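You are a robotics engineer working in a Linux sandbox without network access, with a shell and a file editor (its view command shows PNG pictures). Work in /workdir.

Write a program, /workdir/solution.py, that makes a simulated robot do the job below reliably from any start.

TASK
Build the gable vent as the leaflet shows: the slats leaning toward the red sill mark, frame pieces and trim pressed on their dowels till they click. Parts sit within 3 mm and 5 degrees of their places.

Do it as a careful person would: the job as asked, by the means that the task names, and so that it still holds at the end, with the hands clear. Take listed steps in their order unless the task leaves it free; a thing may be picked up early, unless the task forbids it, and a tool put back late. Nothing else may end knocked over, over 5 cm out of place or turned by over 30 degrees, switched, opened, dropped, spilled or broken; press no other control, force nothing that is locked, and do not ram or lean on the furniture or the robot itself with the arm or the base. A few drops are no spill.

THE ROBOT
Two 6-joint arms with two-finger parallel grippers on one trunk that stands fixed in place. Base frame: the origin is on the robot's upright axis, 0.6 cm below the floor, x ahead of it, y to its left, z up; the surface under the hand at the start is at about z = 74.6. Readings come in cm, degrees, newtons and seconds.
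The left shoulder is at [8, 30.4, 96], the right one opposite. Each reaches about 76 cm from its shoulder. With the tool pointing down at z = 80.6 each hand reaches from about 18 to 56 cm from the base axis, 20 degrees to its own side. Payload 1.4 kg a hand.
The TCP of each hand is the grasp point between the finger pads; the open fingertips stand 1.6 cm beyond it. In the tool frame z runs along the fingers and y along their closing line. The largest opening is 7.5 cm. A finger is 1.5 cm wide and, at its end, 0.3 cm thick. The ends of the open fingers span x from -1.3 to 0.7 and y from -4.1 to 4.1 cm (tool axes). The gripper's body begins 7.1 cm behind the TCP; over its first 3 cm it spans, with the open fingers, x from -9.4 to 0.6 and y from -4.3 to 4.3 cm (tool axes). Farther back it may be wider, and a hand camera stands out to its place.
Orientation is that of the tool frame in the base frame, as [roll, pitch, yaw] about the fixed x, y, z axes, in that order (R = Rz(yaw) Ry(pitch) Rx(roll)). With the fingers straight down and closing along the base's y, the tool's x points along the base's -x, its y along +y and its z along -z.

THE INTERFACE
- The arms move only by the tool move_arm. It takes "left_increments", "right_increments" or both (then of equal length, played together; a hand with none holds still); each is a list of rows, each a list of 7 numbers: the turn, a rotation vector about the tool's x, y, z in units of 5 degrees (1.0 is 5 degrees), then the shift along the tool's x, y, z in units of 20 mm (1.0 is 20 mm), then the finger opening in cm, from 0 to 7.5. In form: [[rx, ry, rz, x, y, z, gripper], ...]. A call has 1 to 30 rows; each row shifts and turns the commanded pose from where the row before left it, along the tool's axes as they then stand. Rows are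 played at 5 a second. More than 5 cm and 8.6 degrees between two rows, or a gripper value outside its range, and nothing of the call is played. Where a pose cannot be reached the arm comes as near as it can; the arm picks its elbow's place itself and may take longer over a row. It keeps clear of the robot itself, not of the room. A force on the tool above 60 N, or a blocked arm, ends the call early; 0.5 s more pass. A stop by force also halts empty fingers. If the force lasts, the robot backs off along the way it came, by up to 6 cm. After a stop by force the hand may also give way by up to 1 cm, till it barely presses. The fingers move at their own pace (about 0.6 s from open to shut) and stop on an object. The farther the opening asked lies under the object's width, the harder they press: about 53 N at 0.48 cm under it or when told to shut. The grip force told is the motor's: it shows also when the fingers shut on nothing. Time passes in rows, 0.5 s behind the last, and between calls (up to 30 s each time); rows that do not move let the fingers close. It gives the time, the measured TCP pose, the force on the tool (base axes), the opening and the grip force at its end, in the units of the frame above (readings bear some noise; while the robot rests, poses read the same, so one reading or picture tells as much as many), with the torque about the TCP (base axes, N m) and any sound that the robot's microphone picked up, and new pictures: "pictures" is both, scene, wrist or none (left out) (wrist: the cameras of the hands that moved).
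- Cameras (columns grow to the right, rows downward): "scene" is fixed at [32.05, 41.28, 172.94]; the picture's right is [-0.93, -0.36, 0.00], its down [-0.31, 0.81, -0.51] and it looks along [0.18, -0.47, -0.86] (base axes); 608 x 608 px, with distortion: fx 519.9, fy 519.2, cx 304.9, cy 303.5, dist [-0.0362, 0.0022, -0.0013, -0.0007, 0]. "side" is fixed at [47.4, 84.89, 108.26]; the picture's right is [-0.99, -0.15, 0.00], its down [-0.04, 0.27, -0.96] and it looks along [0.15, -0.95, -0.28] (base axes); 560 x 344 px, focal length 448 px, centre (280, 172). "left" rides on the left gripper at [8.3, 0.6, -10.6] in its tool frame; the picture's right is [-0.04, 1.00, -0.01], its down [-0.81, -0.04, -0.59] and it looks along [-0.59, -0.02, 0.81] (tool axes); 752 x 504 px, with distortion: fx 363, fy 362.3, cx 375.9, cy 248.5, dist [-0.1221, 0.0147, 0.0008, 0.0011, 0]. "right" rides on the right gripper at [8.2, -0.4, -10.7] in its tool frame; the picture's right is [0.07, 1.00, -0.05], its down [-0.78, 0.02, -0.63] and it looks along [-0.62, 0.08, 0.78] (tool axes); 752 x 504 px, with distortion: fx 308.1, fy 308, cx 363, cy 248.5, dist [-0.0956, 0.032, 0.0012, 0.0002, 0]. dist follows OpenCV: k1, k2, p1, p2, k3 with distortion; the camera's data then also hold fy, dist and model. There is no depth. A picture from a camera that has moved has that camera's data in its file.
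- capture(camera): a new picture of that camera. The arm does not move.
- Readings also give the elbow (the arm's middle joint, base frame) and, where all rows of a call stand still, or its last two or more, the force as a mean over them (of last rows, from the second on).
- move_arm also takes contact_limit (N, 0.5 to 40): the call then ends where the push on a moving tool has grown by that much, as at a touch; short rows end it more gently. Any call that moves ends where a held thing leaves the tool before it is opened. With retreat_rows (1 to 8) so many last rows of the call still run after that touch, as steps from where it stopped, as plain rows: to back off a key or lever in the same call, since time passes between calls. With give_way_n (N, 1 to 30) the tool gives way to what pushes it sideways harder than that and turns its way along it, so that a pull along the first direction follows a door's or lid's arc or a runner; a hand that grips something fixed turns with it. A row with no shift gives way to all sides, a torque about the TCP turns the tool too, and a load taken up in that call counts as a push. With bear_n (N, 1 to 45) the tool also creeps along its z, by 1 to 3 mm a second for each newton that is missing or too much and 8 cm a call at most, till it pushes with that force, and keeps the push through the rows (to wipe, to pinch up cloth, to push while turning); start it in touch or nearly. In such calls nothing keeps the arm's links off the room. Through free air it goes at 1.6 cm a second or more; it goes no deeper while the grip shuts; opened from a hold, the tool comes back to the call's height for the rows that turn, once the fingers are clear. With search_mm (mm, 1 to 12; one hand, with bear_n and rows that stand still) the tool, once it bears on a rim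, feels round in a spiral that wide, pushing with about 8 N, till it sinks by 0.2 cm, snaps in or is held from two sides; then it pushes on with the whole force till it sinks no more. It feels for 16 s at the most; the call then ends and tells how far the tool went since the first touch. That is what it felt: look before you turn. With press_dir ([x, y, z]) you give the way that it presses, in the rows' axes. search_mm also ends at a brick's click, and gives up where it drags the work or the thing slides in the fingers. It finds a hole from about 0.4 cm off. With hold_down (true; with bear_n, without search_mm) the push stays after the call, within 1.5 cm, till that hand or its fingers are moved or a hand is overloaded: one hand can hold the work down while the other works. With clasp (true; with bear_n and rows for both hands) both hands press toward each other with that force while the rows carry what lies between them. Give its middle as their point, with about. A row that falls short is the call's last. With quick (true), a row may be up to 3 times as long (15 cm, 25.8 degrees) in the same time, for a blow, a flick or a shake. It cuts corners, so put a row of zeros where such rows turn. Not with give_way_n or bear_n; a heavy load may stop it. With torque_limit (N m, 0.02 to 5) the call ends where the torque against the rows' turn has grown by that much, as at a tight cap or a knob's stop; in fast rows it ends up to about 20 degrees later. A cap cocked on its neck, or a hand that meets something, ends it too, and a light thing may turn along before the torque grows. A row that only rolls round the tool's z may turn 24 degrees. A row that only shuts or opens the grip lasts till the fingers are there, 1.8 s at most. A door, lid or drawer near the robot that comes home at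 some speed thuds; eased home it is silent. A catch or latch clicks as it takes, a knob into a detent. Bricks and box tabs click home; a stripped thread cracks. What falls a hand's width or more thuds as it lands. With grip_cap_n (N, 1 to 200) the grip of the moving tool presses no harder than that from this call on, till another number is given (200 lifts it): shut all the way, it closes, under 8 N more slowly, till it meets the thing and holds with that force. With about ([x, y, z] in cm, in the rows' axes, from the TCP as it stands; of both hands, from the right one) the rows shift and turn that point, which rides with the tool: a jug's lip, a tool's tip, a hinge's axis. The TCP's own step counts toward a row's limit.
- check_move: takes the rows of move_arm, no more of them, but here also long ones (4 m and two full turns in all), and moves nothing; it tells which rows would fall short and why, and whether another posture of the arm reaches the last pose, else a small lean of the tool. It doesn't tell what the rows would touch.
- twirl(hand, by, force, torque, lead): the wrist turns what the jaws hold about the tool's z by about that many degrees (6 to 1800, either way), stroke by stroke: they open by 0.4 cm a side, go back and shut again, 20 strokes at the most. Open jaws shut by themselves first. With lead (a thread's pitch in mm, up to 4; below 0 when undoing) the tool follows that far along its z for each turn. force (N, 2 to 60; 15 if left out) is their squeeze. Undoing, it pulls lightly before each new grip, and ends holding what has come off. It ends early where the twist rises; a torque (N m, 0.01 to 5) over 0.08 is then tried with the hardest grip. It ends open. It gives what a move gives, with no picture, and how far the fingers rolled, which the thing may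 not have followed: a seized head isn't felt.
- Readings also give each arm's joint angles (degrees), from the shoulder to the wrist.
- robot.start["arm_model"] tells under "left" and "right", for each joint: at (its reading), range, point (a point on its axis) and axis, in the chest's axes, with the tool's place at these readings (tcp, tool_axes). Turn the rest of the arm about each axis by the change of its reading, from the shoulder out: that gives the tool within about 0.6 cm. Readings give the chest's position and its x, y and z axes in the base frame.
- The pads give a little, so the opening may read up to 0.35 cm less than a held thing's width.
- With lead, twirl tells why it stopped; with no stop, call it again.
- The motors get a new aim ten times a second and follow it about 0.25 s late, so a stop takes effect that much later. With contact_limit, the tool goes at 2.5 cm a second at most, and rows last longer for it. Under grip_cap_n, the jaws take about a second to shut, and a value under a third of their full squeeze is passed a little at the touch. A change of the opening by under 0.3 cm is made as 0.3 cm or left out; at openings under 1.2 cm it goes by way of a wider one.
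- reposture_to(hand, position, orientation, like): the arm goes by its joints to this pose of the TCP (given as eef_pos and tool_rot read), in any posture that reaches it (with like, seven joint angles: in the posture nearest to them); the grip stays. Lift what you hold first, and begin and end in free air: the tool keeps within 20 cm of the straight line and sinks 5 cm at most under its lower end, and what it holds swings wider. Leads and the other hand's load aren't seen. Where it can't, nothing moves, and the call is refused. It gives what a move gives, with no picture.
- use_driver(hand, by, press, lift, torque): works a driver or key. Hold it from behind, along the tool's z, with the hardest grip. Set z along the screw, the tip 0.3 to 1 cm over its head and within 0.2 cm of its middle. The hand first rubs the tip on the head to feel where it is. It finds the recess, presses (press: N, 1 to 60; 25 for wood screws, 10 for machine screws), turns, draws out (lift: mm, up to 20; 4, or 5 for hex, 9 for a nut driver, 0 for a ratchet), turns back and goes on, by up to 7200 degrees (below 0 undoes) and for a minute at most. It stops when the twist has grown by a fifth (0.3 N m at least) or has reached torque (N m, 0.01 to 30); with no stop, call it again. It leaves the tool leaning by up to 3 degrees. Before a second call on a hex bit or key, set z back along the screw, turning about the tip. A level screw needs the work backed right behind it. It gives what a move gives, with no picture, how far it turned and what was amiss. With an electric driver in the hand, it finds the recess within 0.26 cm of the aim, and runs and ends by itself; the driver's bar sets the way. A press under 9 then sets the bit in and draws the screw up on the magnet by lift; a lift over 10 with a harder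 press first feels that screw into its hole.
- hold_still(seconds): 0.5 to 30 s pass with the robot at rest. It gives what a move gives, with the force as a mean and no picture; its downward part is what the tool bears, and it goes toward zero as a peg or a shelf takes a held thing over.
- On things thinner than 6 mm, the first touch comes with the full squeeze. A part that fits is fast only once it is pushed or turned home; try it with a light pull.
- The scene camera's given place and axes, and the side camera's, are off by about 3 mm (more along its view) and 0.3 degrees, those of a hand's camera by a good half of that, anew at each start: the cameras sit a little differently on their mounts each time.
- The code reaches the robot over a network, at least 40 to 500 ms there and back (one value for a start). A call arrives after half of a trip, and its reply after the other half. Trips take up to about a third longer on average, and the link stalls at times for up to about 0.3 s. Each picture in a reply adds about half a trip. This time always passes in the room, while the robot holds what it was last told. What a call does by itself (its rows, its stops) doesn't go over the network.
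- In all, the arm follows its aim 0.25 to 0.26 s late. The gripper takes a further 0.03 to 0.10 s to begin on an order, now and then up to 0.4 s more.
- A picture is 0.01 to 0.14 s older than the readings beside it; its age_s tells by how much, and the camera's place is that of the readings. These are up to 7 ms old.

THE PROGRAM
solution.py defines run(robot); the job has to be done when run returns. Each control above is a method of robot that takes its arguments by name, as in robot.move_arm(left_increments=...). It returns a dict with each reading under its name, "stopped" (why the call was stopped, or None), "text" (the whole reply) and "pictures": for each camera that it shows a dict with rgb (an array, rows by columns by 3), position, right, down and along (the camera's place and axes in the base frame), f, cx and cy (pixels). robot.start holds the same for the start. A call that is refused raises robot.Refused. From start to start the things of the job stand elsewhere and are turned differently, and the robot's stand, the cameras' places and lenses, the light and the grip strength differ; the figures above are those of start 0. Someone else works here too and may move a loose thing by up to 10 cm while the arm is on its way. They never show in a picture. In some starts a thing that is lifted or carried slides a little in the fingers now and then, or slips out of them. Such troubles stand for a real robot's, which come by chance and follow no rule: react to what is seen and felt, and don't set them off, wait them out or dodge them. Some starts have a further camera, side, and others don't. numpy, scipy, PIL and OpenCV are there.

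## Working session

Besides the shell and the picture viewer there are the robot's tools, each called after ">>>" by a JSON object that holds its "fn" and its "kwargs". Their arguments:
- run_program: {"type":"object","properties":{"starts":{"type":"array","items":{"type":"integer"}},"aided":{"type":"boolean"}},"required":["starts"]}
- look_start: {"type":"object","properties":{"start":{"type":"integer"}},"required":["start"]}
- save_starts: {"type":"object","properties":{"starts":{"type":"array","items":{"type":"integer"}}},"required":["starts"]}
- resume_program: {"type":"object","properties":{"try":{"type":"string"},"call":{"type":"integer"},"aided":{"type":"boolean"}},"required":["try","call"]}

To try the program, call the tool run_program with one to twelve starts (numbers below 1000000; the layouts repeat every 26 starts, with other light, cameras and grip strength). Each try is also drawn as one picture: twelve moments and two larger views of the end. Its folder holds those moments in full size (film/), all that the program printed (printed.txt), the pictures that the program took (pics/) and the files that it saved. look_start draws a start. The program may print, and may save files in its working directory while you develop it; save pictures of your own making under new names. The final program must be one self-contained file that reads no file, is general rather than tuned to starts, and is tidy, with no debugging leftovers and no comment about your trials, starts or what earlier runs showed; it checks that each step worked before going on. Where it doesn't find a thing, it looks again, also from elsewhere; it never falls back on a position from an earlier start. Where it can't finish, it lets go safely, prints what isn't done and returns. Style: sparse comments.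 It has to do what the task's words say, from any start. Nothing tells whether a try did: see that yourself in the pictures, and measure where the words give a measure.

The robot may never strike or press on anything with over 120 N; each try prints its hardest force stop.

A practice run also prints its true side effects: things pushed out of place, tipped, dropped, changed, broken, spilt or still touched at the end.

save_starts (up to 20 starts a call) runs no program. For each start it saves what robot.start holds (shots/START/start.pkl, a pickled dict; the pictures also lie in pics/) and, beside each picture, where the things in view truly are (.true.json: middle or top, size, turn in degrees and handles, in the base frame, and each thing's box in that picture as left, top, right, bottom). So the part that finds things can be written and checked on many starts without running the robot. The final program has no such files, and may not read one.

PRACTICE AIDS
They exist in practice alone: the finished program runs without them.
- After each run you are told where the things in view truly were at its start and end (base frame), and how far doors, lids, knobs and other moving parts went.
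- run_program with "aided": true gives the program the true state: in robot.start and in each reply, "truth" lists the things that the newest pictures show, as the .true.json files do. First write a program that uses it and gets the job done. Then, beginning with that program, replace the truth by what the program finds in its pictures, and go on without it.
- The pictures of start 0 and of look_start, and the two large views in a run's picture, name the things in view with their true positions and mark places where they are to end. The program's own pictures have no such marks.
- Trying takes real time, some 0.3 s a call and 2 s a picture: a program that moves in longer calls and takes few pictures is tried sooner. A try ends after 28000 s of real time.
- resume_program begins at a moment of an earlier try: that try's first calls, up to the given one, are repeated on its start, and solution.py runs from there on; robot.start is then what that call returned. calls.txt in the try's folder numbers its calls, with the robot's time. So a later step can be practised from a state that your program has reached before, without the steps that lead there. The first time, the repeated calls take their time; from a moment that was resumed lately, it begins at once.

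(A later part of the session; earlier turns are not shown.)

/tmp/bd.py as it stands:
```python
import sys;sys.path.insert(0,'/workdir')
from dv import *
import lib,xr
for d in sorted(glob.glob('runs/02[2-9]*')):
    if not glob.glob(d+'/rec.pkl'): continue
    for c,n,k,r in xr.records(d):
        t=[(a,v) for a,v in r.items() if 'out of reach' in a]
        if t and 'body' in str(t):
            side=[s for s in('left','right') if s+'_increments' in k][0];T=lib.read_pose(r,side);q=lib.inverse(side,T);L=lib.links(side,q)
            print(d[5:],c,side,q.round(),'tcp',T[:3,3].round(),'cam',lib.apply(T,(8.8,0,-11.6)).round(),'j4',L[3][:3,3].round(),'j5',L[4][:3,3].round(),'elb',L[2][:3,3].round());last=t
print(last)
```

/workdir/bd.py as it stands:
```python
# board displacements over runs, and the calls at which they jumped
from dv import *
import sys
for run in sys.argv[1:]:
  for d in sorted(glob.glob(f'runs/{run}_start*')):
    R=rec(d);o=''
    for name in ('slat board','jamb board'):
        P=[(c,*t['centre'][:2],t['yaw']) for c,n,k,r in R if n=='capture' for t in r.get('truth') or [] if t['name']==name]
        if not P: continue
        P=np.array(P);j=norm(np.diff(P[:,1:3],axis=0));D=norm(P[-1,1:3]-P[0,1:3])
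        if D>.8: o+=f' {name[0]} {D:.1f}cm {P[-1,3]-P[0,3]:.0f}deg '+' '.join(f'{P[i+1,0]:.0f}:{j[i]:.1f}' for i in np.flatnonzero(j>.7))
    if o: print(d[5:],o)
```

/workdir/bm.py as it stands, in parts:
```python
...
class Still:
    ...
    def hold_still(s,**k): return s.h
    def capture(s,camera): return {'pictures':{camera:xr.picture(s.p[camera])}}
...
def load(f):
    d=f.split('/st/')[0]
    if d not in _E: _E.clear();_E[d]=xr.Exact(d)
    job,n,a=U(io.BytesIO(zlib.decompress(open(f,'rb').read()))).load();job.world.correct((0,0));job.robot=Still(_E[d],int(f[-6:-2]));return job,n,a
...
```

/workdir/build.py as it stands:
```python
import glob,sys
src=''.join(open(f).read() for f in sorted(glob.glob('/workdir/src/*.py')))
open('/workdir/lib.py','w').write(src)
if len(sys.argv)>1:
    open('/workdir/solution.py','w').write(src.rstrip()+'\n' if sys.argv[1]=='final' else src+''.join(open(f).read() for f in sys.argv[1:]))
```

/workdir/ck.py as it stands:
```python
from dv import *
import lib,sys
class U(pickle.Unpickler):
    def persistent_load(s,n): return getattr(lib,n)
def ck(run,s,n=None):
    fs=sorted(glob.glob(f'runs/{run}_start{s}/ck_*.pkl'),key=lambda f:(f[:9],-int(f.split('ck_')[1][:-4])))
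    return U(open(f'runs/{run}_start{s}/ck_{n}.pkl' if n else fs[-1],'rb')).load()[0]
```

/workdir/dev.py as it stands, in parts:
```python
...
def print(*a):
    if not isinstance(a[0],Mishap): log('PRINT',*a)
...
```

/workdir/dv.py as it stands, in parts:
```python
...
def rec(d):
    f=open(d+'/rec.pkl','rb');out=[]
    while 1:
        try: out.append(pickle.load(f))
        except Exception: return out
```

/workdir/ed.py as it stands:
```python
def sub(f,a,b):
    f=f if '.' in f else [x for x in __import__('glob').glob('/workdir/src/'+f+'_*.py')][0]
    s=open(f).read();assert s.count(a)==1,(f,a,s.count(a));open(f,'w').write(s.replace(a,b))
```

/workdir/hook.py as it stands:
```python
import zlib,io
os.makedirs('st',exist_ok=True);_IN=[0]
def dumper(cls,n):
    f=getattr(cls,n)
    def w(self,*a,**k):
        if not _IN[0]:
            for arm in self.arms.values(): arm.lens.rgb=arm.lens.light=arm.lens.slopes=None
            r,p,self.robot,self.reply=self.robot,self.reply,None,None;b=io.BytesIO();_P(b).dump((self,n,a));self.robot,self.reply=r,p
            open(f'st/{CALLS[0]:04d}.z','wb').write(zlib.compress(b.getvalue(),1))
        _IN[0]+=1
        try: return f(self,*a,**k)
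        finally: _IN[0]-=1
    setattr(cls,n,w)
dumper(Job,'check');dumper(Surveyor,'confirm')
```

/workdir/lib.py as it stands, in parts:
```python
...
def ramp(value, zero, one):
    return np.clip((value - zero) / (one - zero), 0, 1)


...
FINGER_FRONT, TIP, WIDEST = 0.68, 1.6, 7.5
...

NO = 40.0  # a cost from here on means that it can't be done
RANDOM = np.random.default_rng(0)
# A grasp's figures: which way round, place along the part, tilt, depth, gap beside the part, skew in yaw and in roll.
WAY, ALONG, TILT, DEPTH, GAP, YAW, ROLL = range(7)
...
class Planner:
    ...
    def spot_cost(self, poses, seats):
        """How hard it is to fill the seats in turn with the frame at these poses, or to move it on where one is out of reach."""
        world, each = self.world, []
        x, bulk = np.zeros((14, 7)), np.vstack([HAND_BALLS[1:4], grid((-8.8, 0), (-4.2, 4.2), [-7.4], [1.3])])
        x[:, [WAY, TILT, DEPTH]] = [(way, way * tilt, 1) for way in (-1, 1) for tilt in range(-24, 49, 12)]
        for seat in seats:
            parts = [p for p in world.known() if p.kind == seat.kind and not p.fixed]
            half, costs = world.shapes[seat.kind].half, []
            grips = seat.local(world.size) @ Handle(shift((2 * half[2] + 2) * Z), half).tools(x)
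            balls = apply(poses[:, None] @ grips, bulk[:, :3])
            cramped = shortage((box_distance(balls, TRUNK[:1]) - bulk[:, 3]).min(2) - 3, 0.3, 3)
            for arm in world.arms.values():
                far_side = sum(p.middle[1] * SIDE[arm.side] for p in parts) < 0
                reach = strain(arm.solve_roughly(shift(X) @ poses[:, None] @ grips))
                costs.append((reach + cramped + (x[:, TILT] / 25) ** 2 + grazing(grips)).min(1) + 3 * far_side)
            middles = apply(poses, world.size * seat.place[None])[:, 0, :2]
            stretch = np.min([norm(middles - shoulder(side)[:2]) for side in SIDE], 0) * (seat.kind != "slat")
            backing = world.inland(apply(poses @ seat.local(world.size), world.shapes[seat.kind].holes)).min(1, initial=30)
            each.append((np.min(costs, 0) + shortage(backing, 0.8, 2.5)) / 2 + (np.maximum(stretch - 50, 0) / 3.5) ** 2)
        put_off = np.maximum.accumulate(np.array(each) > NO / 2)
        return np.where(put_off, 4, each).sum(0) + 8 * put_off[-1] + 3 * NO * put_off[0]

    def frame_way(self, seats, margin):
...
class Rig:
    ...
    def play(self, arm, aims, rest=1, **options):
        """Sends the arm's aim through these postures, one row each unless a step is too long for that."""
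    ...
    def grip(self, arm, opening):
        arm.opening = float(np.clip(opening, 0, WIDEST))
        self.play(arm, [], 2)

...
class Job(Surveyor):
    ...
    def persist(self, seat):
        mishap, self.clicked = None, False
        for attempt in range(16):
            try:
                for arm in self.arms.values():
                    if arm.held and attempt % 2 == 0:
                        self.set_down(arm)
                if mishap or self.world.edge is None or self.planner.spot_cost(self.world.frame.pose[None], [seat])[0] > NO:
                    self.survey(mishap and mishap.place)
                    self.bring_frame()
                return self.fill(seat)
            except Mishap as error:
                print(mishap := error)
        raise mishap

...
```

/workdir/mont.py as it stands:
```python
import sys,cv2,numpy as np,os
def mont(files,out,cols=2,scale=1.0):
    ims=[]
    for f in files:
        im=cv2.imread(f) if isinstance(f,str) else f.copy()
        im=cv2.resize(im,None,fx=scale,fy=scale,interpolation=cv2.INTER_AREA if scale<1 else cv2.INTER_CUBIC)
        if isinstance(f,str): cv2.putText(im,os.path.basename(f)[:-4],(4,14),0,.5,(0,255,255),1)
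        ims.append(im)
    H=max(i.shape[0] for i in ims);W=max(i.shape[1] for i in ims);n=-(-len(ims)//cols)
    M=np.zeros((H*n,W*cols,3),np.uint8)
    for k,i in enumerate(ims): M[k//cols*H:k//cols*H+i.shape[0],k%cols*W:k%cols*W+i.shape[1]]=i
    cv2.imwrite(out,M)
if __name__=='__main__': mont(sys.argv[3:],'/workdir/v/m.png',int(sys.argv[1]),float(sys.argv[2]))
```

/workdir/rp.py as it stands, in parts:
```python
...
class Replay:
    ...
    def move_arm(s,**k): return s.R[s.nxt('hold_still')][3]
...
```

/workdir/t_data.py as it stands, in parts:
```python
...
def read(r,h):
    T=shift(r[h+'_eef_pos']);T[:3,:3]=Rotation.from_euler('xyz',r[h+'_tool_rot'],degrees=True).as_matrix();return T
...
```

```bash
cd /workdir && python3 bd.py 041; ./lb 041 | cut -c1-420
```

```text
== 041_start182 40:su<r5(43,-12,-94)<r13..p! 102:rija<r8..p! 148:hera<r4....p! 227:sira<r5...p! 284:sl5<r3.. 326:sl4<r3.. 370:sl3<r3.. 413:sl2<r3.. 455:sl1<r6.. 496:letr<l7..p! 545:ritr<l25<r14..p! 614:hetr<r4..p! 660:sitr<r16..p! BUILT END709
== 041_start184 40:su<l5(36,6,1)<l18<r12t...!. 120:rija<l3..p! 167:hera<r11...p! 223:sira<r4...p! 282:sl5<r3... 337:sl4<r3... 391:sl3<r3.. 437:sl2<r3.. 477:sl1<r6.. 519:letr<l4.!. 558:ritr<l5..p! 608:hetr<r6...p! 671:sitr<r11..p! BUILT END726
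== 041_start186 41:su<r9(41,-1,172)<r26<l7..p! 137:rija<r16..p! 188:hera<r17<l12t...p! 262:sira<r17<l9...p! 335:sl5<r7.. 377:sl4<r11.
  396 the slat 4 doesn't go in |(41,-1,172).. 438:sl3<r13<l8.. 495:sl2<r14<l9.t. 557:sl1<r18<l13.. 617:letr<l13.!. 656:ritr<l9..p! 706:hetr<r4..p! 753:sitr<r11...p! BUILT END816
== 041_start188 40:su<r5<r4(45,-0,94)<r17...p! 135:rija<r16
  139 things have moved near the right jamb |(45,-0,94)<r19<l8..p! 229:hera<r4
  234 things have moved near the rail |(45,-0,94)<r4...p! 306:sira<r27<l16...p! 388:sl5<l11.t. 432:sl4<l2(35,-2,116)<l12.. 517:sl3<r14<l9.. 579:sl2<r17<l12... 652:sl1<r26<l20.. 712:letr<l10..p! 756:ritr<l2<r2(40,2,93)<l4..p! 869:hetr<r5..p! 922:sitr<r18<l10...p! BUILT END997
== 041_start189 40:su<r6(42,-12,-7)<l4..p! 110:rija<r10..p! 161:hera<r5...p! 222:sira<r5...p! 287:sl5<r3.. 327:sl4<r3.. 374:sl3<r3.. 418:sl2<r3.. 462:sl1<r7.. 506:letr<l5.....!. 590:ritr<l20<r10..p! 660:hetr<r5..!. 706:sitr<r6..p! BUILT END757
== 041_start191 40:su<r5
  44 the frame isn't where it should be |f<r6(42,-1,-110)<l14
  89 the left jamb slipped out of the fingers |f(42,-1,-110)<l14<r8..p! 184:rija<r5..p! 233:hera<r6...p! 294:sira<r14<l6...p! 370:sl5<r3.. 413:sl4<r3.. 458:sl3<r3.. 498:sl2<r3.. 537:sl1<r7... 595:letr<l5..p! 646:ritr<l7..p! 700:hetr<r7..p! 754:sitr<r4..p! BUILT END805
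== 041_start197 40:su<r5(44,-10,179)<l14...p! 115:rija<l15<r6..p! 184:hera<r5...p! 247:sira<r11...p! 313:sl5<r4
  318 things have moved near the slat |ff(43,-10,179)<r4.. 375:sl4<r5
  380 things have moved near the slat |(43,-10,179)<r4.. 438:sl3<r6..p 496:sl2<r9.. 537:sl1<r18.. 579:letr<l19.!. 620:ritr<l6..p! 671:hetr<r4..p! 718:sitr<r22<l13...p! BUILT END796
== 041_start201 40:su<l5(41,-3,-114)<l14<r6..p! 127:rija<r9.!. 167:hera<r4..t.!. 233:sira<r3..!. 276:sl5<r3.. 323:sl4<r3.. 367:sl3<r3.. 409:sl2<r4.. 451:sl1<r6.. 492:letr<l5..p! 542:ritr<l6..p! 594:hetr<r5...p! 656:sitr<r5..p! BUILT END704
== 041_start214 40:su<r5
  49 the right arm was stopped: row 1 (row 1: the arm can't take that pose from this posture; short by 0.0 cm and 3.0 degrees) |<r4<r4<r4<r4(45,0,94)<r18.!. 159:rija<r17
  164 the right jamb isn't where it should be |f(45,0,94)<l21<r13..p! 251:hera<r4
  256 things have moved near the rail |(45,0,94)<r4...p! 335:sira<l2(32,0,87)<r6...p! 435:sl5<r5.. 472:sl4<r6.. 511:sl3<r8.. 553:sl2<r14<l20.. 612:sl1<l2(39,0,109)<r27<l22..
  716 out of the left arm's reach |(39,0,109)..
  753 out of the left arm's reach |vf(39,0,109)<l24<r33<l23.. 871:letr<l5..p! 926:ritr<l4..p! 975:hetr<r5..p! 1028:sitr<r24<l16...p! BUILT END1109
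== 041_start240f 66:su<l5<r4(46,1,94)<r18...p! 151:rija<r17
  155 the right jamb isn't where it should be |ff(46,1,94)<l21<r12..p! 264:hera<r4
  269 things have moved near the rail |(46,1,94)<r4...p! 342:sira<l2
  385 the frame isn't where it should be |T<l1<l1(32,0,82)<r6...p! 488:sl5<r4.. 528:sl4<r5.. 568:sl3<r7.. 611:sl2<r12.. 653:sl1<l2<r2
  708 the right arm was stopped: row 1 (row 1: the arm can't take that pose from this posture; short by 0.0 cm and 3.0 degrees) |(34,-3,108)<r27<l19... 805:letr<l5..p! 859:ritr<r2<r2<r2(40,-0,90)<l4..p! 976:hetr<r5.!. 1016:sitr<r18<l9.!. BUILT END1071
```

```bash
cd /workdir && cat bd.py; cat > mv.py <<'EOF'
# mv.py RUN starts: moves of loose things between pictures (>1 cm), apart from those in the hand
import pickle,sys,numpy as np,glob
exec(open('bd.py').read().split('\nfor ')[0]) if 0 else None
EOF
python3 - <<'EOF'
import pickle
f=open('/workdir/runs/041_start188/rec.pkl','rb')
for k in range(5):
    r=pickle.load(f);print(type(r),str(r)[:300] if not isinstance(r,(dict,tuple,list)) else [type(x) for x in r][:6])
EOF
```

```text
# board displacements over runs, and the calls at which they jumped
from dv import *
import sys
for run in sys.argv[1:]:
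  for d in sorted(glob.glob(f'runs/{run}_start*')):
    R=rec(d);o=''
    for name in ('slat board','jamb board'):
        P=[(c,*t['centre'][:2],t['yaw']) for c,n,k,r in R if n=='capture' for t in r.get('truth') or [] if t['name']==name]
        if not P: continue
        P=np.array(P);j=norm(np.diff(P[:,1:3],axis=0));D=norm(P[-1,1:3]-P[0,1:3])
        if D>.8: o+=f' {name[0]} {D:.1f}cm {P[-1,3]-P[0,3]:.0f}deg '+' '.join(f'{P[i+1,0]:.0f}:{j[i]:.1f}' for i in np.flatnonzero(j>.7))
    if o: print(d[5:],o)
<class 'tuple'> [<class 'int'>, <class 'str'>, <class 'dict'>, <class 'dict'>]
<class 'tuple'> [<class 'int'>, <class 'str'>, <class 'dict'>, <class 'dict'>]
<class 'tuple'> [<class 'int'>, <class 'str'>, <class 'dict'>, <class 'dict'>]
<class 'tuple'> [<class 'int'>, <class 'str'>, <class 'dict'>, <class 'dict'>]
<class 'tuple'> [<class 'int'>, <class 'str'>, <class 'dict'>, <class 'dict'>]
```

```bash
cd /workdir && cat > mv.py <<'EOF'
# mv.py RUN START name from to: the true places of the things of that name, whenever they change
from dv import *
import sys
R=rec(f'runs/{sys.argv[1]}_start{sys.argv[2]}');last=None
for c,n,k,r in R:
    if int(sys.argv[4])<=c<=int(sys.argv[5]):
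        s=[(*np.round(t['centre'],1).tolist(),round(t['yaw'])) for t in r.get('truth') or [] if sys.argv[3] in t['name']]
        if s and s!=last: print(c,n,s);last=s
        elif s and n=='capture': print(c,'same',end='; ')
print()
EOF
python3 mv.py 041 188 "right jamb" 60 142; python3 mv.py 041 188 rail 200 236;  python3 mv.py 041 214 "right jamb" 90 166; python3 mv.py 041 214 rail 220 258; python3 mv.py 041 240 "right jamb" 90 157;python3 mv.py 041 197 "cedar" 245 384 | cut -c1-260
```

```text
60 move_arm [(43.2, 23.5, 78.7, -85)]
68 same; 69 same; 72 same; 73 same; 79 move_arm [(43.5, 24.6, 78.7, -90)]
82 same; 83 same; 88 same; 89 same; 95 same; 96 same; 102 same; 103 same; 117 same; 118 same; 122 same; 123 same; 127 same; 134 same; 135 same; 138 same; 139 same; 
200 move_arm [(54.6, -25.4, 78.7, -81), (58.2, -23.2, 78.7, 104)]
205 same; 206 same; 211 same; 212 same; 216 same; 217 same; 221 same; 228 same; 229 same; 233 same; 234 same; 
90 move_arm [(43.2, 23.5, 78.7, -85)]
96 same; 97 same; 100 same; 101 same; 109 same; 110 same; 113 same; 114 same; 124 same; 125 same; 128 same; 129 same; 133 move_arm [(43.8, 26.1, 78.7, -98)]
136 same; 137 same; 142 same; 143 same; 147 same; 148 same; 153 same; 154 same; 158 same; 159 same; 163 same; 164 same; 
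220 capture [(54.6, -25.4, 78.7, -81), (58.2, -23.2, 78.7, 104)]
224 same; 225 same; 233 same; 234 same; 238 same; 239 same; 243 same; 250 same; 251 same; 255 same; 256 same; 
90 move_arm [(43.2, 23.5, 78.7, -85)]
92 same; 93 same; 96 same; 97 same; 103 move_arm [(44.5, 29.4, 77.1, -94)]
106 same; 107 same; 111 same; 112 same; 116 same; 117 same; 124 same; 125 same; 131 same; 132 same; 136 same; 137 same; 141 same; 150 same; 151 same; 154 same; 155 same; 
245 hold_still [(41.1, -36.1, 78.2, 92), (44.8, -36.0, 78.2, 92), (48.5, -35.9, 78.2, 92), (52.3, -37.7, 78.2, 91), (56.0, -35.7, 78.2, 92)]
246 same; 247 same; 250 same; 251 same; 255 move_arm [(41.9, -36.0, 78.3, 91), (45.6, -36.0, 78.3, 91), (49.3, -35.9, 78.3, 91), (52.8, -37.7, 78.2, 91), (56.5, -35.8, 78.2, 91)]
256 move_arm [(41.9, -36.0, 78.3, 91), (45.6, -36.0, 78.3, 91), (49.3, -35.9, 78.3, 91), (52.7, -37.7, 78.2, 91), (56.4, -35.8, 78.2, 91)]
258 same; 259 same; 263 same; 264 same; 269 same; 270 same; 282 same; 283 same; 294 same; 295 same; 299 same; 300 same; 304 same; 312 same; 313 same; 317 same; 318 same; 321 same; 324 same; 327 same; 332 same; 335 same; 339 same; 340 same; 343 move_arm [(41.8,
344 move_arm [(41.7, -36.1, 85.0, 91), (45.2, -36.0, 78.2, 91), (48.9, -35.9, 78.2, 91), (52.7, -37.7, 78.2, 91), (56.4, -35.8, 78.2, 91)]
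345 hold_still [(41.8, -36.1, 85.0, 91), (45.2, -36.0, 78.2, 91), (48.9, -35.9, 78.2, 91), (52.7, -37.7, 78.2, 91), (56.4, -35.8, 78.2, 91)]
346 same; 347 same; 348 move_arm [(43.4, -13.3, 85.2, 179), (45.2, -36.0, 78.2, 91), (48.9, -35.9, 78.2, 91), (52.7, -37.7, 78.2, 91), (56.4, -35.8, 78.2, 91)]
351 same; 352 same; 353 move_arm [(43.1, -13.9, 83.8, -179), (45.2, -36.0, 78.2, 91), (48.9, -35.9, 78.2, 91), (52.7, -37.7, 78.2, 91), (56.4, -35.8, 78.2, 91)]
354 move_arm [(43.1, -14.0, 83.6, -178), (45.2, -36.0, 78.2, 91), (48.9, -35.9, 78.2, 91), (52.7, -37.7, 78.2, 91), (56.4, -35.8, 78.2, 91)]
356 same; 357 same; 358 move_arm [(43.1, -14.1, 83.5, -178), (45.2, -36.0, 78.2, 91), (48.9, -35.9, 78.2, 91), (52.7, -37.7, 78.2, 91), (56.4, -35.8, 78.2, 91)]
359 move_arm [(43.2, -14.1, 83.6, -178), (45.2, -36.0, 78.2, 91), (48.9, -35.9, 78.2, 91), (52.7, -37.7, 78.2, 91), (56.4, -35.8, 78.2, 91)]
360 move_arm [(43.1, -14.7, 82.8, 180), (45.2, -36.0, 78.2, 91), (48.9, -35.9, 78.2, 91), (52.7, -37.7, 78.2, 91), (56.4, -35.8, 78.2, 91)]
361 move_arm [(43.1, -15.7, 81.4, 179), (45.2, -36.0, 78.2, 91), (48.9, -35.9, 78.2, 91), (52.7, -37.7, 78.2, 91), (56.4, -35.8, 78.2, 91)]
362 move_arm [(43.1, -16.8, 80.0, 179), (45.2, -36.0, 78.2, 91), (48.9, -35.9, 78.2, 91), (52.7, -37.7, 78.2, 91), (56.4, -35.8, 78.2, 91)]
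363 move_arm [(43.2, -17.7, 78.7, 179), (45.2, -36.0, 78.2, 91), (48.9, -35.9, 78.2, 91), (52.7, -37.7, 78.2, 91), (56.4, -35.8, 78.2, 91)]
366 same; 367 same; 368 move_arm [(43.2, -18.0, 78.2, 179), (45.2, -36.0, 78.2, 91), (48.9, -35.9, 78.2, 91), (52.7, -37.7, 78.2, 91), (56.4, -35.8, 78.2, 91)]
371 same; 372 same; 374 same; 375 same; 379 same; 380 same; 383 same; 
```

```bash
cd /workdir && awk '$1>=69 && $1<=83' runs/041_start188/log.txt | cut -c1-150; awk '$1>=93 && $1<=107' runs/041_start240/log.txt | grep -a "close_on\|lift\|settle" | cut -c1-150; python3 mv.py 041 240 jamb 97 106;  python3 mv.py 041 214 jamb 129 136; grep -a "close_on left jamb" runs/041_start214/log.txt; python3 mv.py 040 171 "slat board" 263 272; python3 mv.py 040 171 "rail" 263 272; awk '$1>=229 && $1<=235' runs/041_start188/log.txt | cut -c1-170; ./ov 041 240 3 0.62 97r 107r 107s
```

```text
 69  see r FR79/227 
 69  see s bo63/131 ri84/121 lo90/111 lo91/104 FR82/149 [ 0.   -0.   -0.05 -0.26  0.4  -0.01]
 69 FRAME 45,-0,94
 69 fill >left jamb
 69  fetch >left jamb
 69   close_on left jamb@[43 18 78] G(r c17.0 [-0.4  0.1 -3.9  2.3  0.7 -8.6 21.3])
 73    see r lo85/150 ri79/146 lo84/122 fr83/151 LE81/265 
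 73    see s bo64/131 ri78/121 lo90/111 lo91/104 fr81/115 LE70/69 [ 0.12  0.04 -0.03  0.02 -0.01  0.  ]
 75    settle 0.11/0.13 in 1
 78    settle 0.10/0.15 in 2
 79   lift R G(r c17.0 [-0.4  0.1 -3.9  2.3  0.7 -8.6 21.3])
 80    came_along R
 80  get_ready R >left jamb
 83   see r lo87/159 lo69/136 ri8/102 fr76/165 LE79/69 
 83   see s bo64/156 ri29/121 lo90/111 lo91/104 fr75/69 LE70/77 [-1.63 -0.7   1.57  0.08 -0.12  0.07]
 83   seating 5.9 rel 0.0
 83  mount R >left jamb
 93   close_on left jamb@[43 18 78] G(r c18.0 [ -0.5   0.8  -4.3   1.4   0.9 -10.8  21.8])
 99    settle 0.13/0.13 in 1
102    settle 0.21/0.15 in 2
103   lift R G(r c18.0 [ -0.5   0.8  -4.3   1.4   0.9 -10.8  21.8])
97 capture [(42.7, 18.1, 78.7, -93), (43.2, 23.5, 78.7, -85), (43.8, 29.7, 77.2, -86)]
103 move_arm [(42.9, 18.6, 78.9, -104), (44.5, 29.4, 77.1, -94), (43.8, 29.7, 77.2, -86)]
104 move_arm [(41.9, 17.3, 85.0, -104), (44.5, 29.4, 77.1, -94), (43.8, 29.7, 77.2, -86)]
106 same; 
129 capture [(42.7, 18.1, 78.7, -93), (43.2, 23.5, 78.7, -85), (43.8, 29.7, 77.2, -86)]
133 move_arm [(43.0, 18.7, 78.9, -106), (43.8, 26.1, 78.7, -98), (43.8, 29.7, 77.2, -86)]
134 move_arm [(42.9, 18.5, 84.6, -107), (43.8, 26.1, 78.7, -98), (43.8, 29.7, 77.2, -86)]
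136 same; 
125   close_on left jamb@[43 19 78] G(r c18.5 [ -0.3  -0.4  -8.3   1.6   0.7 -13.8  24.8])
263 capture [(54.7, -40.5, 77.2, -89)]
268 move_arm [(58.4, -40.9, 77.2, -93)]
271 same; 272 same; 
263 capture [(43.3, -22.4, 78.9, -2), (69.0, -33.8, 78.6, -104)]
268 move_arm [(43.3, -22.4, 78.9, -2), (69.3, -33.8, 78.7, -105)]
269 move_arm [(43.3, -22.4, 78.9, -2), (67.6, -33.6, 84.6, -105)]
271 same; 272 same; 
229  see l bo53/102 le84/231 fr62/182 RI81/163 
229  see r RI0/0 [ 0.05 -0.06  0.04 -0.01 -0.04  0.01]
229 truth ([44.2, 8.3, 79.0], 94.0, 0) ([44.8, -0.3, 75.9], 94.0, 0)
229 CHECKPOINT head rail
229 fill >head rail
229  fetch >head rail
229   close_on rail@[ 55 -25  78] G(r c4.7 [-1.   0.2  1.4  2.   0.8  0.   0.3])
234    see r bo63/118 sl55/123 sl37/103 ra81/102 fr62/40 RA84/109 
234    see s bo70/159 lo90/111 lo91/103 fr67/121 RA76/19 [ 0.09  0.06 -0.03 -0.02 -0.01  0.04]
234    MISHAP things have moved near the rail
234 survey 
no 97r
```

View /workdir/v/m.png

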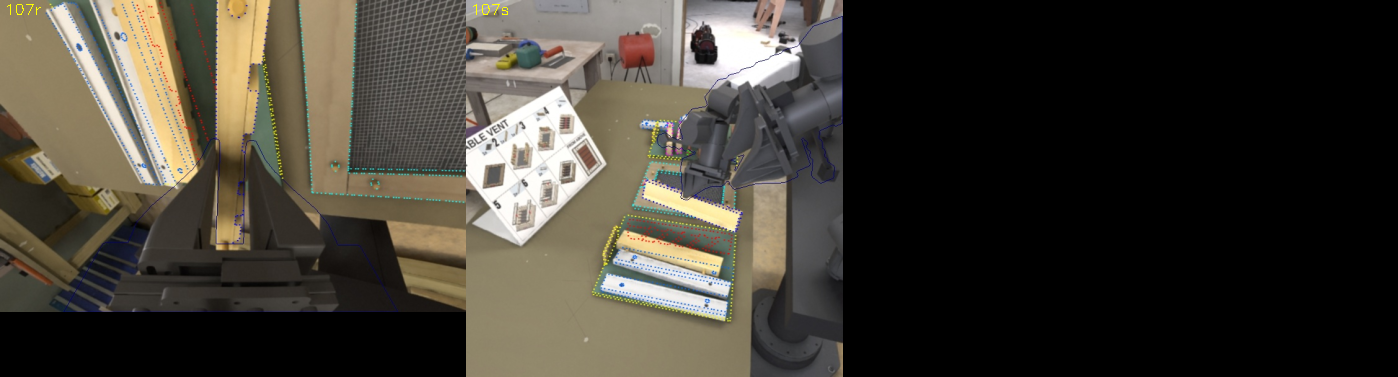

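```bash
cd /workdir && cat > solution.py <<'EOF'
def run(robot):
    def show(tag, r):
        print(tag, r["time_s"], r["right_width"], r["right_gripper_force"], r["stopped"],
              [(t["name"][:7], [round(v, 1) for v in t["centre"]], round(t["yaw"])) for t in r.get("truth") or [] if "jamb" in t["name"] or "board" in t["name"]])
    robot.capture(camera="scene")
    show("start", robot.hold_still(seconds=0.5))
    for cap in (2, 7, 200):
        show(cap, robot.move_arm(right_increments=[[0] * 7] * 2, grip_cap_n=cap))
EOF
```

```text
(no output)
```

>>> {"fn": "resume_program", "kwargs": {"try": "041_start240", "call": 102, "aided": true}}

```text
start 240: the program ran to its end; ended at 313 s after 5 calls; force stops 0; side effects: gv jamb left is still touched; picture: runs/042_start240/film.png
truly, at the start (base frame, cm): screened back frame middle [53.4, 0.6, 75.9], turned 95.0 degrees; cedar slat middle [35.4, -26.5, 78.3], turned 97.0 degrees; cedar slat middle [39.1, -26.0, 78.3], turned 97.0 degrees; cedar slat middle [42.9, -25.5, 78.3], turned 97.0 degrees; cedar slat middle [46.6, -25.1, 78.3], turned 97.0 degrees; cedar slat middle [50.4, -24.6, 78.3], turned 97.0 degrees; left jamb middle [42.7, 18.1, 78.7], turned -93.0 degrees; right jamb middle [43.2, 23.5, 78.7], turned -85.0 degrees; frame rail middle [54.6, -25.4, 78.7], turned -81.0 degrees; frame rail middle [58.2, -23.2, 78.7], turned 104.0 degrees; long trim middle [42.5, 40.4, 76.5], turned 94.0 degrees; long trim middle [42.3, 32.0, 76.5], turned -87.0 degrees; short trim middle [51.8, -41.5, 76.5], turned -20.0 degrees; short trim middle [66.8, -34.9, 76.4], turned -7.0 degrees; jamb board middle [43.8, 29.7, 77.2], turned -86.0 degrees; slat board middle [49.6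, -29.5, 77.2], turned -83.0 degrees
truly, at the end (base frame, cm): screened back frame middle [45.7, 0.5, 75.9], turned 94.0 degrees; cedar slat middle [35.4, -26.5, 78.3], turned 97.0 degrees; cedar slat middle [39.1, -26.0, 78.3], turned 97.0 degrees; cedar slat middle [42.9, -25.5, 78.3], turned 97.0 degrees; cedar slat middle [46.6, -25.1, 78.3], turned 97.0 degrees; cedar slat middle [50.4, -24.6, 78.3], turned 97.0 degrees; left jamb middle [42.9, 18.2, 78.9], turned -104.0 degrees; right jamb middle [43.4, 25.0, 78.7], turned -94.0 degrees; frame rail middle [54.6, -25.4, 78.7], turned -81.0 degrees; frame rail middle [58.2, -23.2, 78.7], turned 104.0 degrees; long trim middle [42.5, 40.4, 76.5], turned 94.0 degrees; long trim middle [42.3, 32.0, 76.5], turned -87.0 degrees; short trim middle [51.8, -41.5, 76.5], turned -20.0 degrees; short trim middle [66.8, -34.9, 76.4], turned -7.0 degrees; jamb board middle [43.8, 29.7, 77.2], turned -86.0 degrees; gable vent leaflet middle [89.2, 13.9, 88.0], turned -100.0 degrees
start 307.6 6.05 0.1 None [('left ja', [42.7, 18.1, 78.7], -93), ('right j', [43.2, 23.5, 78.7], -85), ('jamb bo', [43.8, 29.7, 77.2], -86)]
2 310.6 3.11 3.3 None [('left ja', [42.7, 18.0, 78.7], -95), ('right j', [43.2, 23.5, 78.7], -85), ('jamb bo', [43.8, 29.7, 77.2], -86)]
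7 311.8 2.69 18.6 None [('left ja', [42.8, 18.2, 78.8], -103), ('right j', [43.3, 24.2, 78.7], -89), ('jamb bo', [43.8, 29.7, 77.2], -86)]
200 312.9 2.32 58.5 None [('left ja', [42.9, 18.2, 78.9], -104), ('right j', [43.4, 25.0, 78.7], -94), ('jamb bo', [43.8, 29.7, 77.2], -86)]
```

```bash
cd /workdir; cat $(ls -d runs/*/ | tail -1)printed.txt
```

```text
start 307.6 6.05 0.1 None [('left ja', [42.7, 18.1, 78.7], -93), ('right j', [43.2, 23.5, 78.7], -85), ('jamb bo', [43.8, 29.7, 77.2], -86)]
2 310.6 3.11 3.3 None [('left ja', [42.7, 18.0, 78.7], -95), ('right j', [43.2, 23.5, 78.7], -85), ('jamb bo', [43.8, 29.7, 77.2], -86)]
7 311.8 2.69 18.6 None [('left ja', [42.8, 18.2, 78.8], -103), ('right j', [43.3, 24.2, 78.7], -89), ('jamb bo', [43.8, 29.7, 77.2], -86)]
200 312.9 2.32 58.5 None [('left ja', [42.9, 18.2, 78.9], -104), ('right j', [43.4, 25.0, 78.7], -94), ('jamb bo', [43.8, 29.7, 77.2], -86)]
```

```bash
cd /workdir && sed -i 's/(2, 7, 200)/(2, 4, 9, 200)/; s/"jamb" in/"rail" in/' solution.py
```

```text
(no output)
```

>>> {"fn": "resume_program", "kwargs": {"try": "040_start171", "call": 267, "aided": true}}

```text
start 171: the program ran to its end; ended at 559 s after 6 calls; force stops 0; side effects: gv rail1 is still touched; picture: runs/043_start171/film.png
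truly, at the start (base frame, cm): screened back frame middle [61.4, -8.8, 75.8], turned 179.0 degrees; cedar slat middle [41.0, -36.1, 78.2], turned 92.0 degrees; cedar slat middle [44.8, -36.0, 78.2], turned 92.0 degrees; cedar slat middle [48.5, -35.9, 78.2], turned 92.0 degrees; cedar slat middle [52.2, -37.7, 78.2], turned 91.0 degrees; cedar slat middle [56.0, -35.7, 78.2], turned 92.0 degrees; left jamb middle [49.4, 12.5, 78.6], turned -89.0 degrees; right jamb middle [50.1, 20.4, 78.6], turned 96.0 degrees; frame rail middle [61.4, -33.9, 78.6], turned 102.0 degrees; frame rail middle [69.0, -33.8, 78.6], turned -104.0 degrees; long trim middle [58.7, 37.5, 76.4], turned -68.0 degrees; long trim middle [47.1, 27.2, 76.4], turned -93.0 degrees; short trim middle [48.1, -49.9, 76.4], turned 179.0 degrees; short trim middle [71.5, -49.1, 76.3], turned 162.0 degrees; jamb board middle [51.5, 24.8, 77.2], turned -90.0 degrees; slat board middle [54.7, -40.5, 77.2], turned -89.0 degrees
truly, at the end (base frame, cm): screened back frame middle [43.8, -10.1, 75.8], turned 178.0 degrees; cedar slat middle [42.7, -36.0, 78.2], turned 90.0 degrees; cedar slat middle [46.8, -35.9, 78.3], turned 90.0 degrees; cedar slat middle [50.6, -35.9, 78.3], turned 90.0 degrees; cedar slat middle [53.9, -37.8, 78.2], turned 90.0 degrees; cedar slat middle [58.0, -35.9, 78.3], turned 90.0 degrees; left jamb middle [52.3, -10.5, 78.9], turned 178.0 degrees; right jamb middle [35.4, -9.8, 78.9], turned 178.0 degrees; frame rail middle [43.3, -22.4, 78.9], turned -2.0 degrees; frame rail middle [69.1, -33.7, 78.9], turned -106.0 degrees; long trim middle [58.7, 37.5, 76.4], turned -68.0 degrees; long trim middle [47.1, 27.2, 76.4], turned -93.0 degrees; short trim middle [49.2, -49.9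, 76.4], turned 178.0 degrees; short trim middle [72.6, -49.4, 76.3], turned 163.0 degrees; slat board middle [56.4, -40.6, 77.2], turned -90.0 degrees; gable vent leaflet middle [96.4, -13.3, 88.0], turned -74.0 degrees
start 549.6 6.08 0.0 None [('frame r', [43.3, -22.4, 78.9], -2), ('frame r', [69.0, -33.8, 78.6], -104), ('slat bo', [54.7, -40.5, 77.2], -89)]
2 555.6 3.21 5.3 None [('frame r', [43.3, -22.4, 78.9], -2), ('frame r', [68.9, -33.7, 78.6], -105), ('slat bo', [54.6, -40.5, 77.2], -88)]
4 556.8 3.21 5.2 None [('frame r', [43.3, -22.4, 78.9], -2), ('frame r', [68.9, -33.7, 78.6], -105), ('slat bo', [54.6, -40.5, 77.2], -88)]
9 558.0 2.91 5.8 None [('frame r', [43.3, -22.4, 78.9], -2), ('frame r', [69.0, -33.7, 78.6], -107), ('slat bo', [54.7, -40.5, 77.2], -89)]
200 559.2 1.88 59.6 None [('frame r', [43.3, -22.4, 78.9], -2), ('frame r', [69.1, -33.7, 78.9], -106), ('slat bo', [56.4, -40.6, 77.2], -90)]
```

```bash
cd /workdir && cat > /tmp/e.py <<'EOF'
from ed import sub
sub('h', """    def grip(self, arm, opening):
        arm.opening = float(np.clip(opening, 0, WIDEST))
        self.play(arm, [], 2)
""", """    def grip(self, arm, opening, **options):
        arm.opening = float(np.clip(opening, 0, WIDEST))
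        self.play(arm, [], 2, **options)
""")
sub('j', """            self.grip(arm, 0)
""", """            for newtons in (3, 9, 20, 200) if skew > 5 else (200,):  # a part that snaps round kicks its neighbours
                self.grip(arm, 0, grip_cap_n=newtons)
""")
sub('g', "return 5 * ramp(gaps[-1], -0.1, -0.5)", "return 7 * ramp(gaps[-1], -0.1, -0.7)")
EOF
python3 - < /tmp/e.py; grep -n "grip" dev.py hook.py; awk '$1>=40 && $1<=125' runs/041_start214/log.txt | grep -av " settle\| check \| see " | cut -c1-170; awk '$1>=612 && $1<=871' runs/041_start214/log.txt | grep -av " settle\| check \| see \|came_along\| lift " | cut -c1-150
```

```text
 40  take_stock 
 40 sz-0.004 off[ 0.18  0.55 -0.  ] edge[ 1.    0.07 25.2 ] fr0 bo0 bo0 le0 ri0 ra0 ra0 sl0 sl0 sl0 sl0 sl0 lo0 lo0 sh0 sh0
 40 CHECKPOINT surveyed
 40 bring_frame 
 40  frame_grasp  -> G(r c5.2 [-0.9  0.5 -0.3  0.6  1.3  0.   0. ])  17.4s
 40  close_on frame@[54  1 75] G(r c5.2 [-0.9  0.5 -0.3  0.6  1.3  0.   0. ])
 49  !! right hand out of reach, approached as far as the arm can : row 1 (row 1: the arm can't take that pose from this posture; short by 0.0 cm and 3.0 degrees)
 49  MISHAP the right arm was stopped: row 1 (row 1: the arm can't take that pose from this posture; short by 0.0 cm and 3.0 degrees)
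 49 survey 
 50  adrift 1 [ 4.21  1.08 -2.07  0.39 -4.51 -1.92] [-16. -34.  18. -45.  -5.  -2.]
 67  take_stock 
 67 bring_frame 
 67  frame_grasp  -> G(r c4.9 [-0.2  0.  -0.1  0.6  1.2  0.   0. ])  16.8s
 67  close_on frame@[40 -1 75] G(r c4.9 [-0.2  0.  -0.1  0.6  1.2  0.   0. ])
 82  frame_grasp  -> G(r c4.8 [-0.5  0.   0.1  0.6  1.3  0.   0. ])  16.0s
 82  close_on frame@[40  0 75] G(r c4.8 [-0.5  0.   0.1  0.6  1.3  0.   0. ])
 97  frame_grasp  -> G(r c4.9 [-0.7  0.3  0.1  0.6  1.3  0.   0. ])  15.4s
 97  close_on frame@[46  1 75] G(r c4.9 [-0.7  0.3  0.1  0.6  1.3  0.   0. ])
110  frame_grasp  -> G(r c4.8 [-0.4  0.2  0.1  0.6  1.3  0.   0. ])  15.7s
110  close_on frame@[40  0 75] G(r c4.8 [-0.4  0.2  0.1  0.6  1.3  0.   0. ])
125 FRAME 45,0,94
125 fill >left jamb
125  fetch >left jamb
125   close_on left jamb@[43 19 78] G(r c18.5 [ -0.3  -0.4  -8.3   1.6   0.7 -13.8  24.8])
612 truth ([35.9, -0.7, 78.4], 88.0, 36) ([31.6, -0.5, 75.9], 88.0, 0)
612 CHECKPOINT slat 1
612 survey 
642  take_stock 
642 bring_frame 
642  frame_grasp  -> G(l c2.4 [-0.6  1.9 -9.1  3.1  1.3  0.   0. ])  37.3s
642  close_on frame@[32  0 75] G(l c2.4 [-0.6  1.9 -9.1  3.1  1.3  0.   0. ])
656 FRAME 39,0,109
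656 fill >slat 1
656  fetch >slat 1
656   close_on slat@[ 51 -24  78] G(r c27.5 [-0.1 -6.6 21.7  3.4  1.   0.   0. ])
669  get_ready R >slat 1
672   seating 227.0 rel 0.0
676   close_on slat@[40 -6 88] G(l c22.6 [ -0.1   0.4 -48.9   0.6   1.    0.    0. ])
692   seating 18.3 rel 3.0
692  mount L >slat 1
697   offs [ 0.19 -0.13  8.75] [ 0.27 -0.13  8.58]
711   felt [-0.41 -0.41  5.69] [-0.18 -0.42  5.3 ]
715   offs [-0.72 -0.35  6.55] [-0.51 -0.35  6.29]
715   back_out L 
715    felt [-0.72 -0.35  6.55] [-0.51 -0.35  6.29]
716   MISHAP out of the left arm's reach
716 survey 
733  take_stock 
733 bring_frame 
733 FRAME 39,0,109
733 fill >slat 1
733  get_ready L >slat 1
736   seating 18.5 rel 3.0
736  mount L >slat 1
741   offs [0.38 0.14 8.69] [0.31 0.14 8.74]
748   felt [-0.47 -0.45  5.63] [-0.23 -0.45  5.25]
752   offs [-0.64 -0.39  6.27] [-0.41 -0.39  6.  ]
752   back_out L 
752    felt [-0.64 -0.39  6.27] [-0.41 -0.39  6.  ]
753   MISHAP out of the left arm's reach
753 set_down L
757 survey 
787  take_stock 
787   found slat@[45 47 78] 0.00 [-0. -0.  1.]
787 bring_frame 
787 FRAME 39,0,109
787 fill >slat 1
787  fetch >slat 1
787   close_on slat@[45 47 78] G(l c24.4 [ 0.9 -1.  47.8  0.8  1.2  0.   0. ])
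797  get_ready L >slat 1
800   seating 14.8 rel 3.0
805   close_on slat@[ 42 -16  87] G(r c33.4 [  0.7   4.7 -22.1   1.1   1.    0.    0. ])
820   seating 154.5 rel 2.4
824   close_on slat@[ 47 -11  88] G(l c23.8 [ 1.  -1.3 51.8  0.5  1.   0.   0. ])
840   seating 15.5 rel 2.4
840  mount L >slat 1
846   offs [-0.22  0.17  8.89] [-0.2   0.17  8.91]
858   felt [ 0.09 -0.04  3.71] [ 0.07 -0.04  3.6 ]
859   felt [ 0.02 -0.03  2.42] [ 0.06 -0.04  2.31]
863   offs [-0.01 -0.03  2.41] [-0.06 -0.03  2.35]
868  felt [-0.04  0.02 -0.09] [-0.02  0.02 -0.01]
868  felt [-0.04  0.02 -0.09] [-0.02  0.02 -0.01]
871 truth ([47.2, 2.4, 78.4], 109.0, 36) ([39.1, -0.5, 75.9], 109.0, 0)
871 CHECKPOINT left trim
871 fill >left trim
871  fetch >left trim
871   close_on long trim@[43 33 76] G(l c5.6 [  0.1   0.6 -11.7   1.    0.9   0.1   0. ])
```

```bash
cd /workdir && cat > /tmp/q.py <<'EOF'
from dv import *
for d,cs in (('041_start214',(48,49)),('041_start240',(707,708))):
    for c,n,k,r in rec('runs/'+d):
        if c in cs: print(c,n,np.round(list(k.values())[0],2).tolist()[:3],r['right_joint angles'],r['right_eef_pos'],r['right_contact_force'])
EOF
python3 - < /tmp/q.py; grep -a "can't take that pose" runs/0[34]*/log.txt | grep -a '!!' | sed 's/.*start//' | cut -c1-20,95-200 | head -20
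```

```text
48 move_arm [[0.72, -0.28, 0.1, -0.26, -0.06, -1.05, 0.0], [-0.02, -0.05, -0.0, -0.05, 0.53, 0.03, 0.0], [-0.01, -0.0, 0.0, -0.03, 0.5, 0.01, 0.0]] [52.8, 32.4, 0.0, 113.5, 36.6, 89.4, -56.4] [27.71, -7.14, 77.4] [3.1, 4.3, -4.4]
49 move_arm [[0.0, 0.0, 0.0, 0.0, -0.0, 0.0, 6.2], [0.0, 0.0, 0.0, 0.0, -0.0, 0.0, 6.2]] [52.8, 32.5, 0.0, 113.5, 36.8, 89.3, -56.4] [27.67, -7.22, 77.39] [-0.2, 0.6, 0.5]
707 move_arm [[-0.71, 0.23, -0.27, 0.5, 0.09, -0.63, 0.0], [-0.04, -0.1, 0.03, 0.02, -0.47, 0.06, 0.0], [-0.0, -0.02, 0.0, 0.06, -0.5, 0.04, 0.0]] [37.5, 13.5, 0.0, 138.1, 26.0, 76.2, 110.8] [23.01, -6.89, 80.48] [6.3, 1.1, -6.7]
708 move_arm [[0.0, 0.0, 0.0, -0.0, 0.0, 0.0, 4.57], [0.0, 0.0, 0.0, -0.0, 0.0, 0.0, 4.57]] [37.5, 13.6, 0.0, 138.1, 26.1, 76.3, 110.9] [23.02, -6.93, 80.45] [-0.8, -1.3, -0.3]
41/log.txt: 70  !! rhe arm can't take that pose from this posture; short by 0.0 cm and 5.0 degrees)
55/log.txt: 85    !!the arm can't take that pose from this posture; short by 0.0 cm and 4.0 degrees)
214/log.txt: 49  !! the arm can't take that pose from this posture; short by 0.0 cm and 3.0 degrees)
240/log.txt:708  !! the arm can't take that pose from this posture; short by 0.0 cm and 3.0 degrees)
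```

```bash
cd /workdir && cat > /tmp/e.py <<'EOF'
from ed import sub
sub('g', """(reach + cramped + (x[:, TILT] / 25) ** 2""", """(reach + cramped + abs(x[:, TILT] / 20) ** 3""")
sub('g', """        put_off = np.maximum.accumulate(np.array(each) > NO / 2)
        return np.where(put_off, 4, each).sum(0) + 8 * put_off[-1] + 3 * NO * put_off[0]
""", """        first, later = each[0], np.array(each)[1:]
        put_off = np.maximum.accumulate(later > HARD)
        return first + 4 * np.maximum(first - HARD / 2, 0) + np.where(put_off, 4.5, later).sum(0) + 8 * put_off.any(0)
""")
sub('g', """NO = 40.0  # a cost from here on means that it can't be done
""", """HARD, NO = 9.0, 40.0  # costs from which a seat is better brought nearer, and from which a thing can't be done
""")
sub('j', "[seat])[0] > NO:", "[seat])[0] > 3 * HARD:")
s=open('fw.py').read().replace("[0]>40","[0]>27");open('fw.py','w').write(s)
EOF
python3 - < /tmp/e.py && python3 build.py dev.py hook.py && (python3 fw.py 6 32 58 84 $(seq 0 5) $(seq 7 25) > /tmp/fw.txt 2>&1 &) ; sleep 560; cat /tmp/fw.txt
```

```text
 6 (53,1,95) |0 l5 (39,-0,87) room 3.5/2.5 |5 l2 (31,-2,87) room 2.4/1.6 |7 r2 (31,1,95) room 1.9/2.8 |8 l2 (33,-2,110) room 2.8/2.1 |10 r3 (39,-2,95) room 2.3/2.4 4/2 2/4 2/2 5/8 6/6 5/5 6/6 8/15 12/78 3/3 3/4 3/2 8/7
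32 (54,1,95) |0 r5 (46,0,95) room 3.5/3.3 |3 l2 (32,-2,87) room 3.6/1.5 |7 r2 (32,1,95) room 1.8/2.8 |8 l2 (34,-2,110) room 2.8/2.1 |10 r3 (40,-2,95) room 2.4/2.4 8/3 2/6 2/2 4/3 4/4 4/5 6/6 8/15 12/79 3/3 3/4 3/2 8/8
58 (53,1,95) |0 r5 (43,-0,95) room 3.5/3.2 |3 l2 (31,-2,87) room 3.9/1.5 |7 r2 (31,1,95) room 1.8/2.8 |8 l2 (33,-2,110) room 2.8/2.2 |10 r3 (39,-2,95) room 2.4/2.4 7/2 2/5 2/2 4/3 4/4 5/5 6/6 8/15 12/86 3/3 3/4 2/2 8/8
84 (53,1,95) |0 r5 (45,0,95) room 3.5/3.3 |3 l2 (31,-2,88) room 3.7/1.6 |7 r2 (31,1,95) room 1.9/2.7 |8 l2 (33,-2,110) room 2.7/2.1 |10 r3 (39,-2,95) room 2.2/2.5 8/3 2/6 2/2 4/3 4/4 5/5 6/6 8/15 12/78 3/3 3/4 3/2 8/8
 0 (59,-16,-94) |0 r5 (43,-10,-94) room 2.4/2.3 4/3 11/2 35/3 3/2 3/2 3/2 3/3 3/3 6/6 5/4 14/3 35/3 4/3
 1 (57,1,-88) |0 r11 (41,-2,-6) room 4.0/1.5 2/2 4/4 2/5 6/2 5/3 7/3 9/3 16/3 26/6 3/3 5/5 3/6 8/3
 2 (50,7,-6) |0 l5 (40,5,-6) room 1.9/2.2 2/2 2/5 2/15 3/2 3/3 4/3 5/3 8/3 15/6 3/4 3/6 3/13 5/3
 3 (52,-12,-169) |0 r5 (42,-10,-26) room 1.5/0.4 2/2 57/3 4/3 7/2 6/3 7/2 9/3 12/3 19/6 3/3 60/4 4/3 9/3
 4 (65,-3,172) |0 r9 (41,-2,172) room 1.8/2.2 3/4 2/2 6/2 2/6 3/5 3/7 3/13 3/23 6/99 5/5 3/3 6/3 4/7
 5 (60,-7,-79) |0 r5 (44,-7,-94) room 1.8/2.2 3/3 9/2 21/6 2/2 3/2 3/2 3/3 3/3 6/6 4/5 10/3 20/5 4/3
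 7 (64,-13,0) |0 r6 (42,-12,-7) room 3.6/2.3 3/2 14/2 3/3 21/2 10/3 15/2 22/3 76/3 99/6 4/3 16/3 3/4 23/3
 8 (59,-10,-97) |0 r5 (43,-9,-97) room 3.2/2.2 3/3 10/2 59/4 2/2 3/2 3/2 3/3 3/3 6/6 4/4 11/3 58/3 4/3
 9 (54,1,-87) |0 r5 (42,-2,-110) room 2.8/1.1 3/2 5/2 63/4 2/2 3/3 3/3 3/3 3/3 6/6 4/4 6/3 61/5 3/3
10 (57,8,-81) |0 l5 (41,3,-66) room 2.7/2.2 2/4 2/3 4/61 2/2 3/3 3/3 3/3 3/3 6/6 3/5 3/4 5/60 3/3
11 (63,-4,-68) |0 r5 (39,-4,-16) room 2.4/1.9 2/2 3/2 2/3 5/2 4/2 5/3 7/3 11/3 19/6 3/3 4/4 3/3 7/3
12 (57,0,-81) |0 r5 (41,-1,-73) room 1.7/1.3 2/3 2/2 5/55 2/2 3/3 3/2 3/3 3/3 6/6 3/4 4/3 5/54 3/3
13 (57,-14,-96) |0 r5 (43,-11,-103) room 2.1/2.2 3/3 9/2 59/3 2/2 3/2 3/2 3/3 3/3 6/6 5/4 10/3 58/3 4/3
14 (60,-2,-77) |0 r6 (42,-4,-107) room 2.6/1.5 3/3 5/2 58/5 2/2 3/3 3/3 3/3 3/3 6/6 4/4 6/3 57/5 3/4
```

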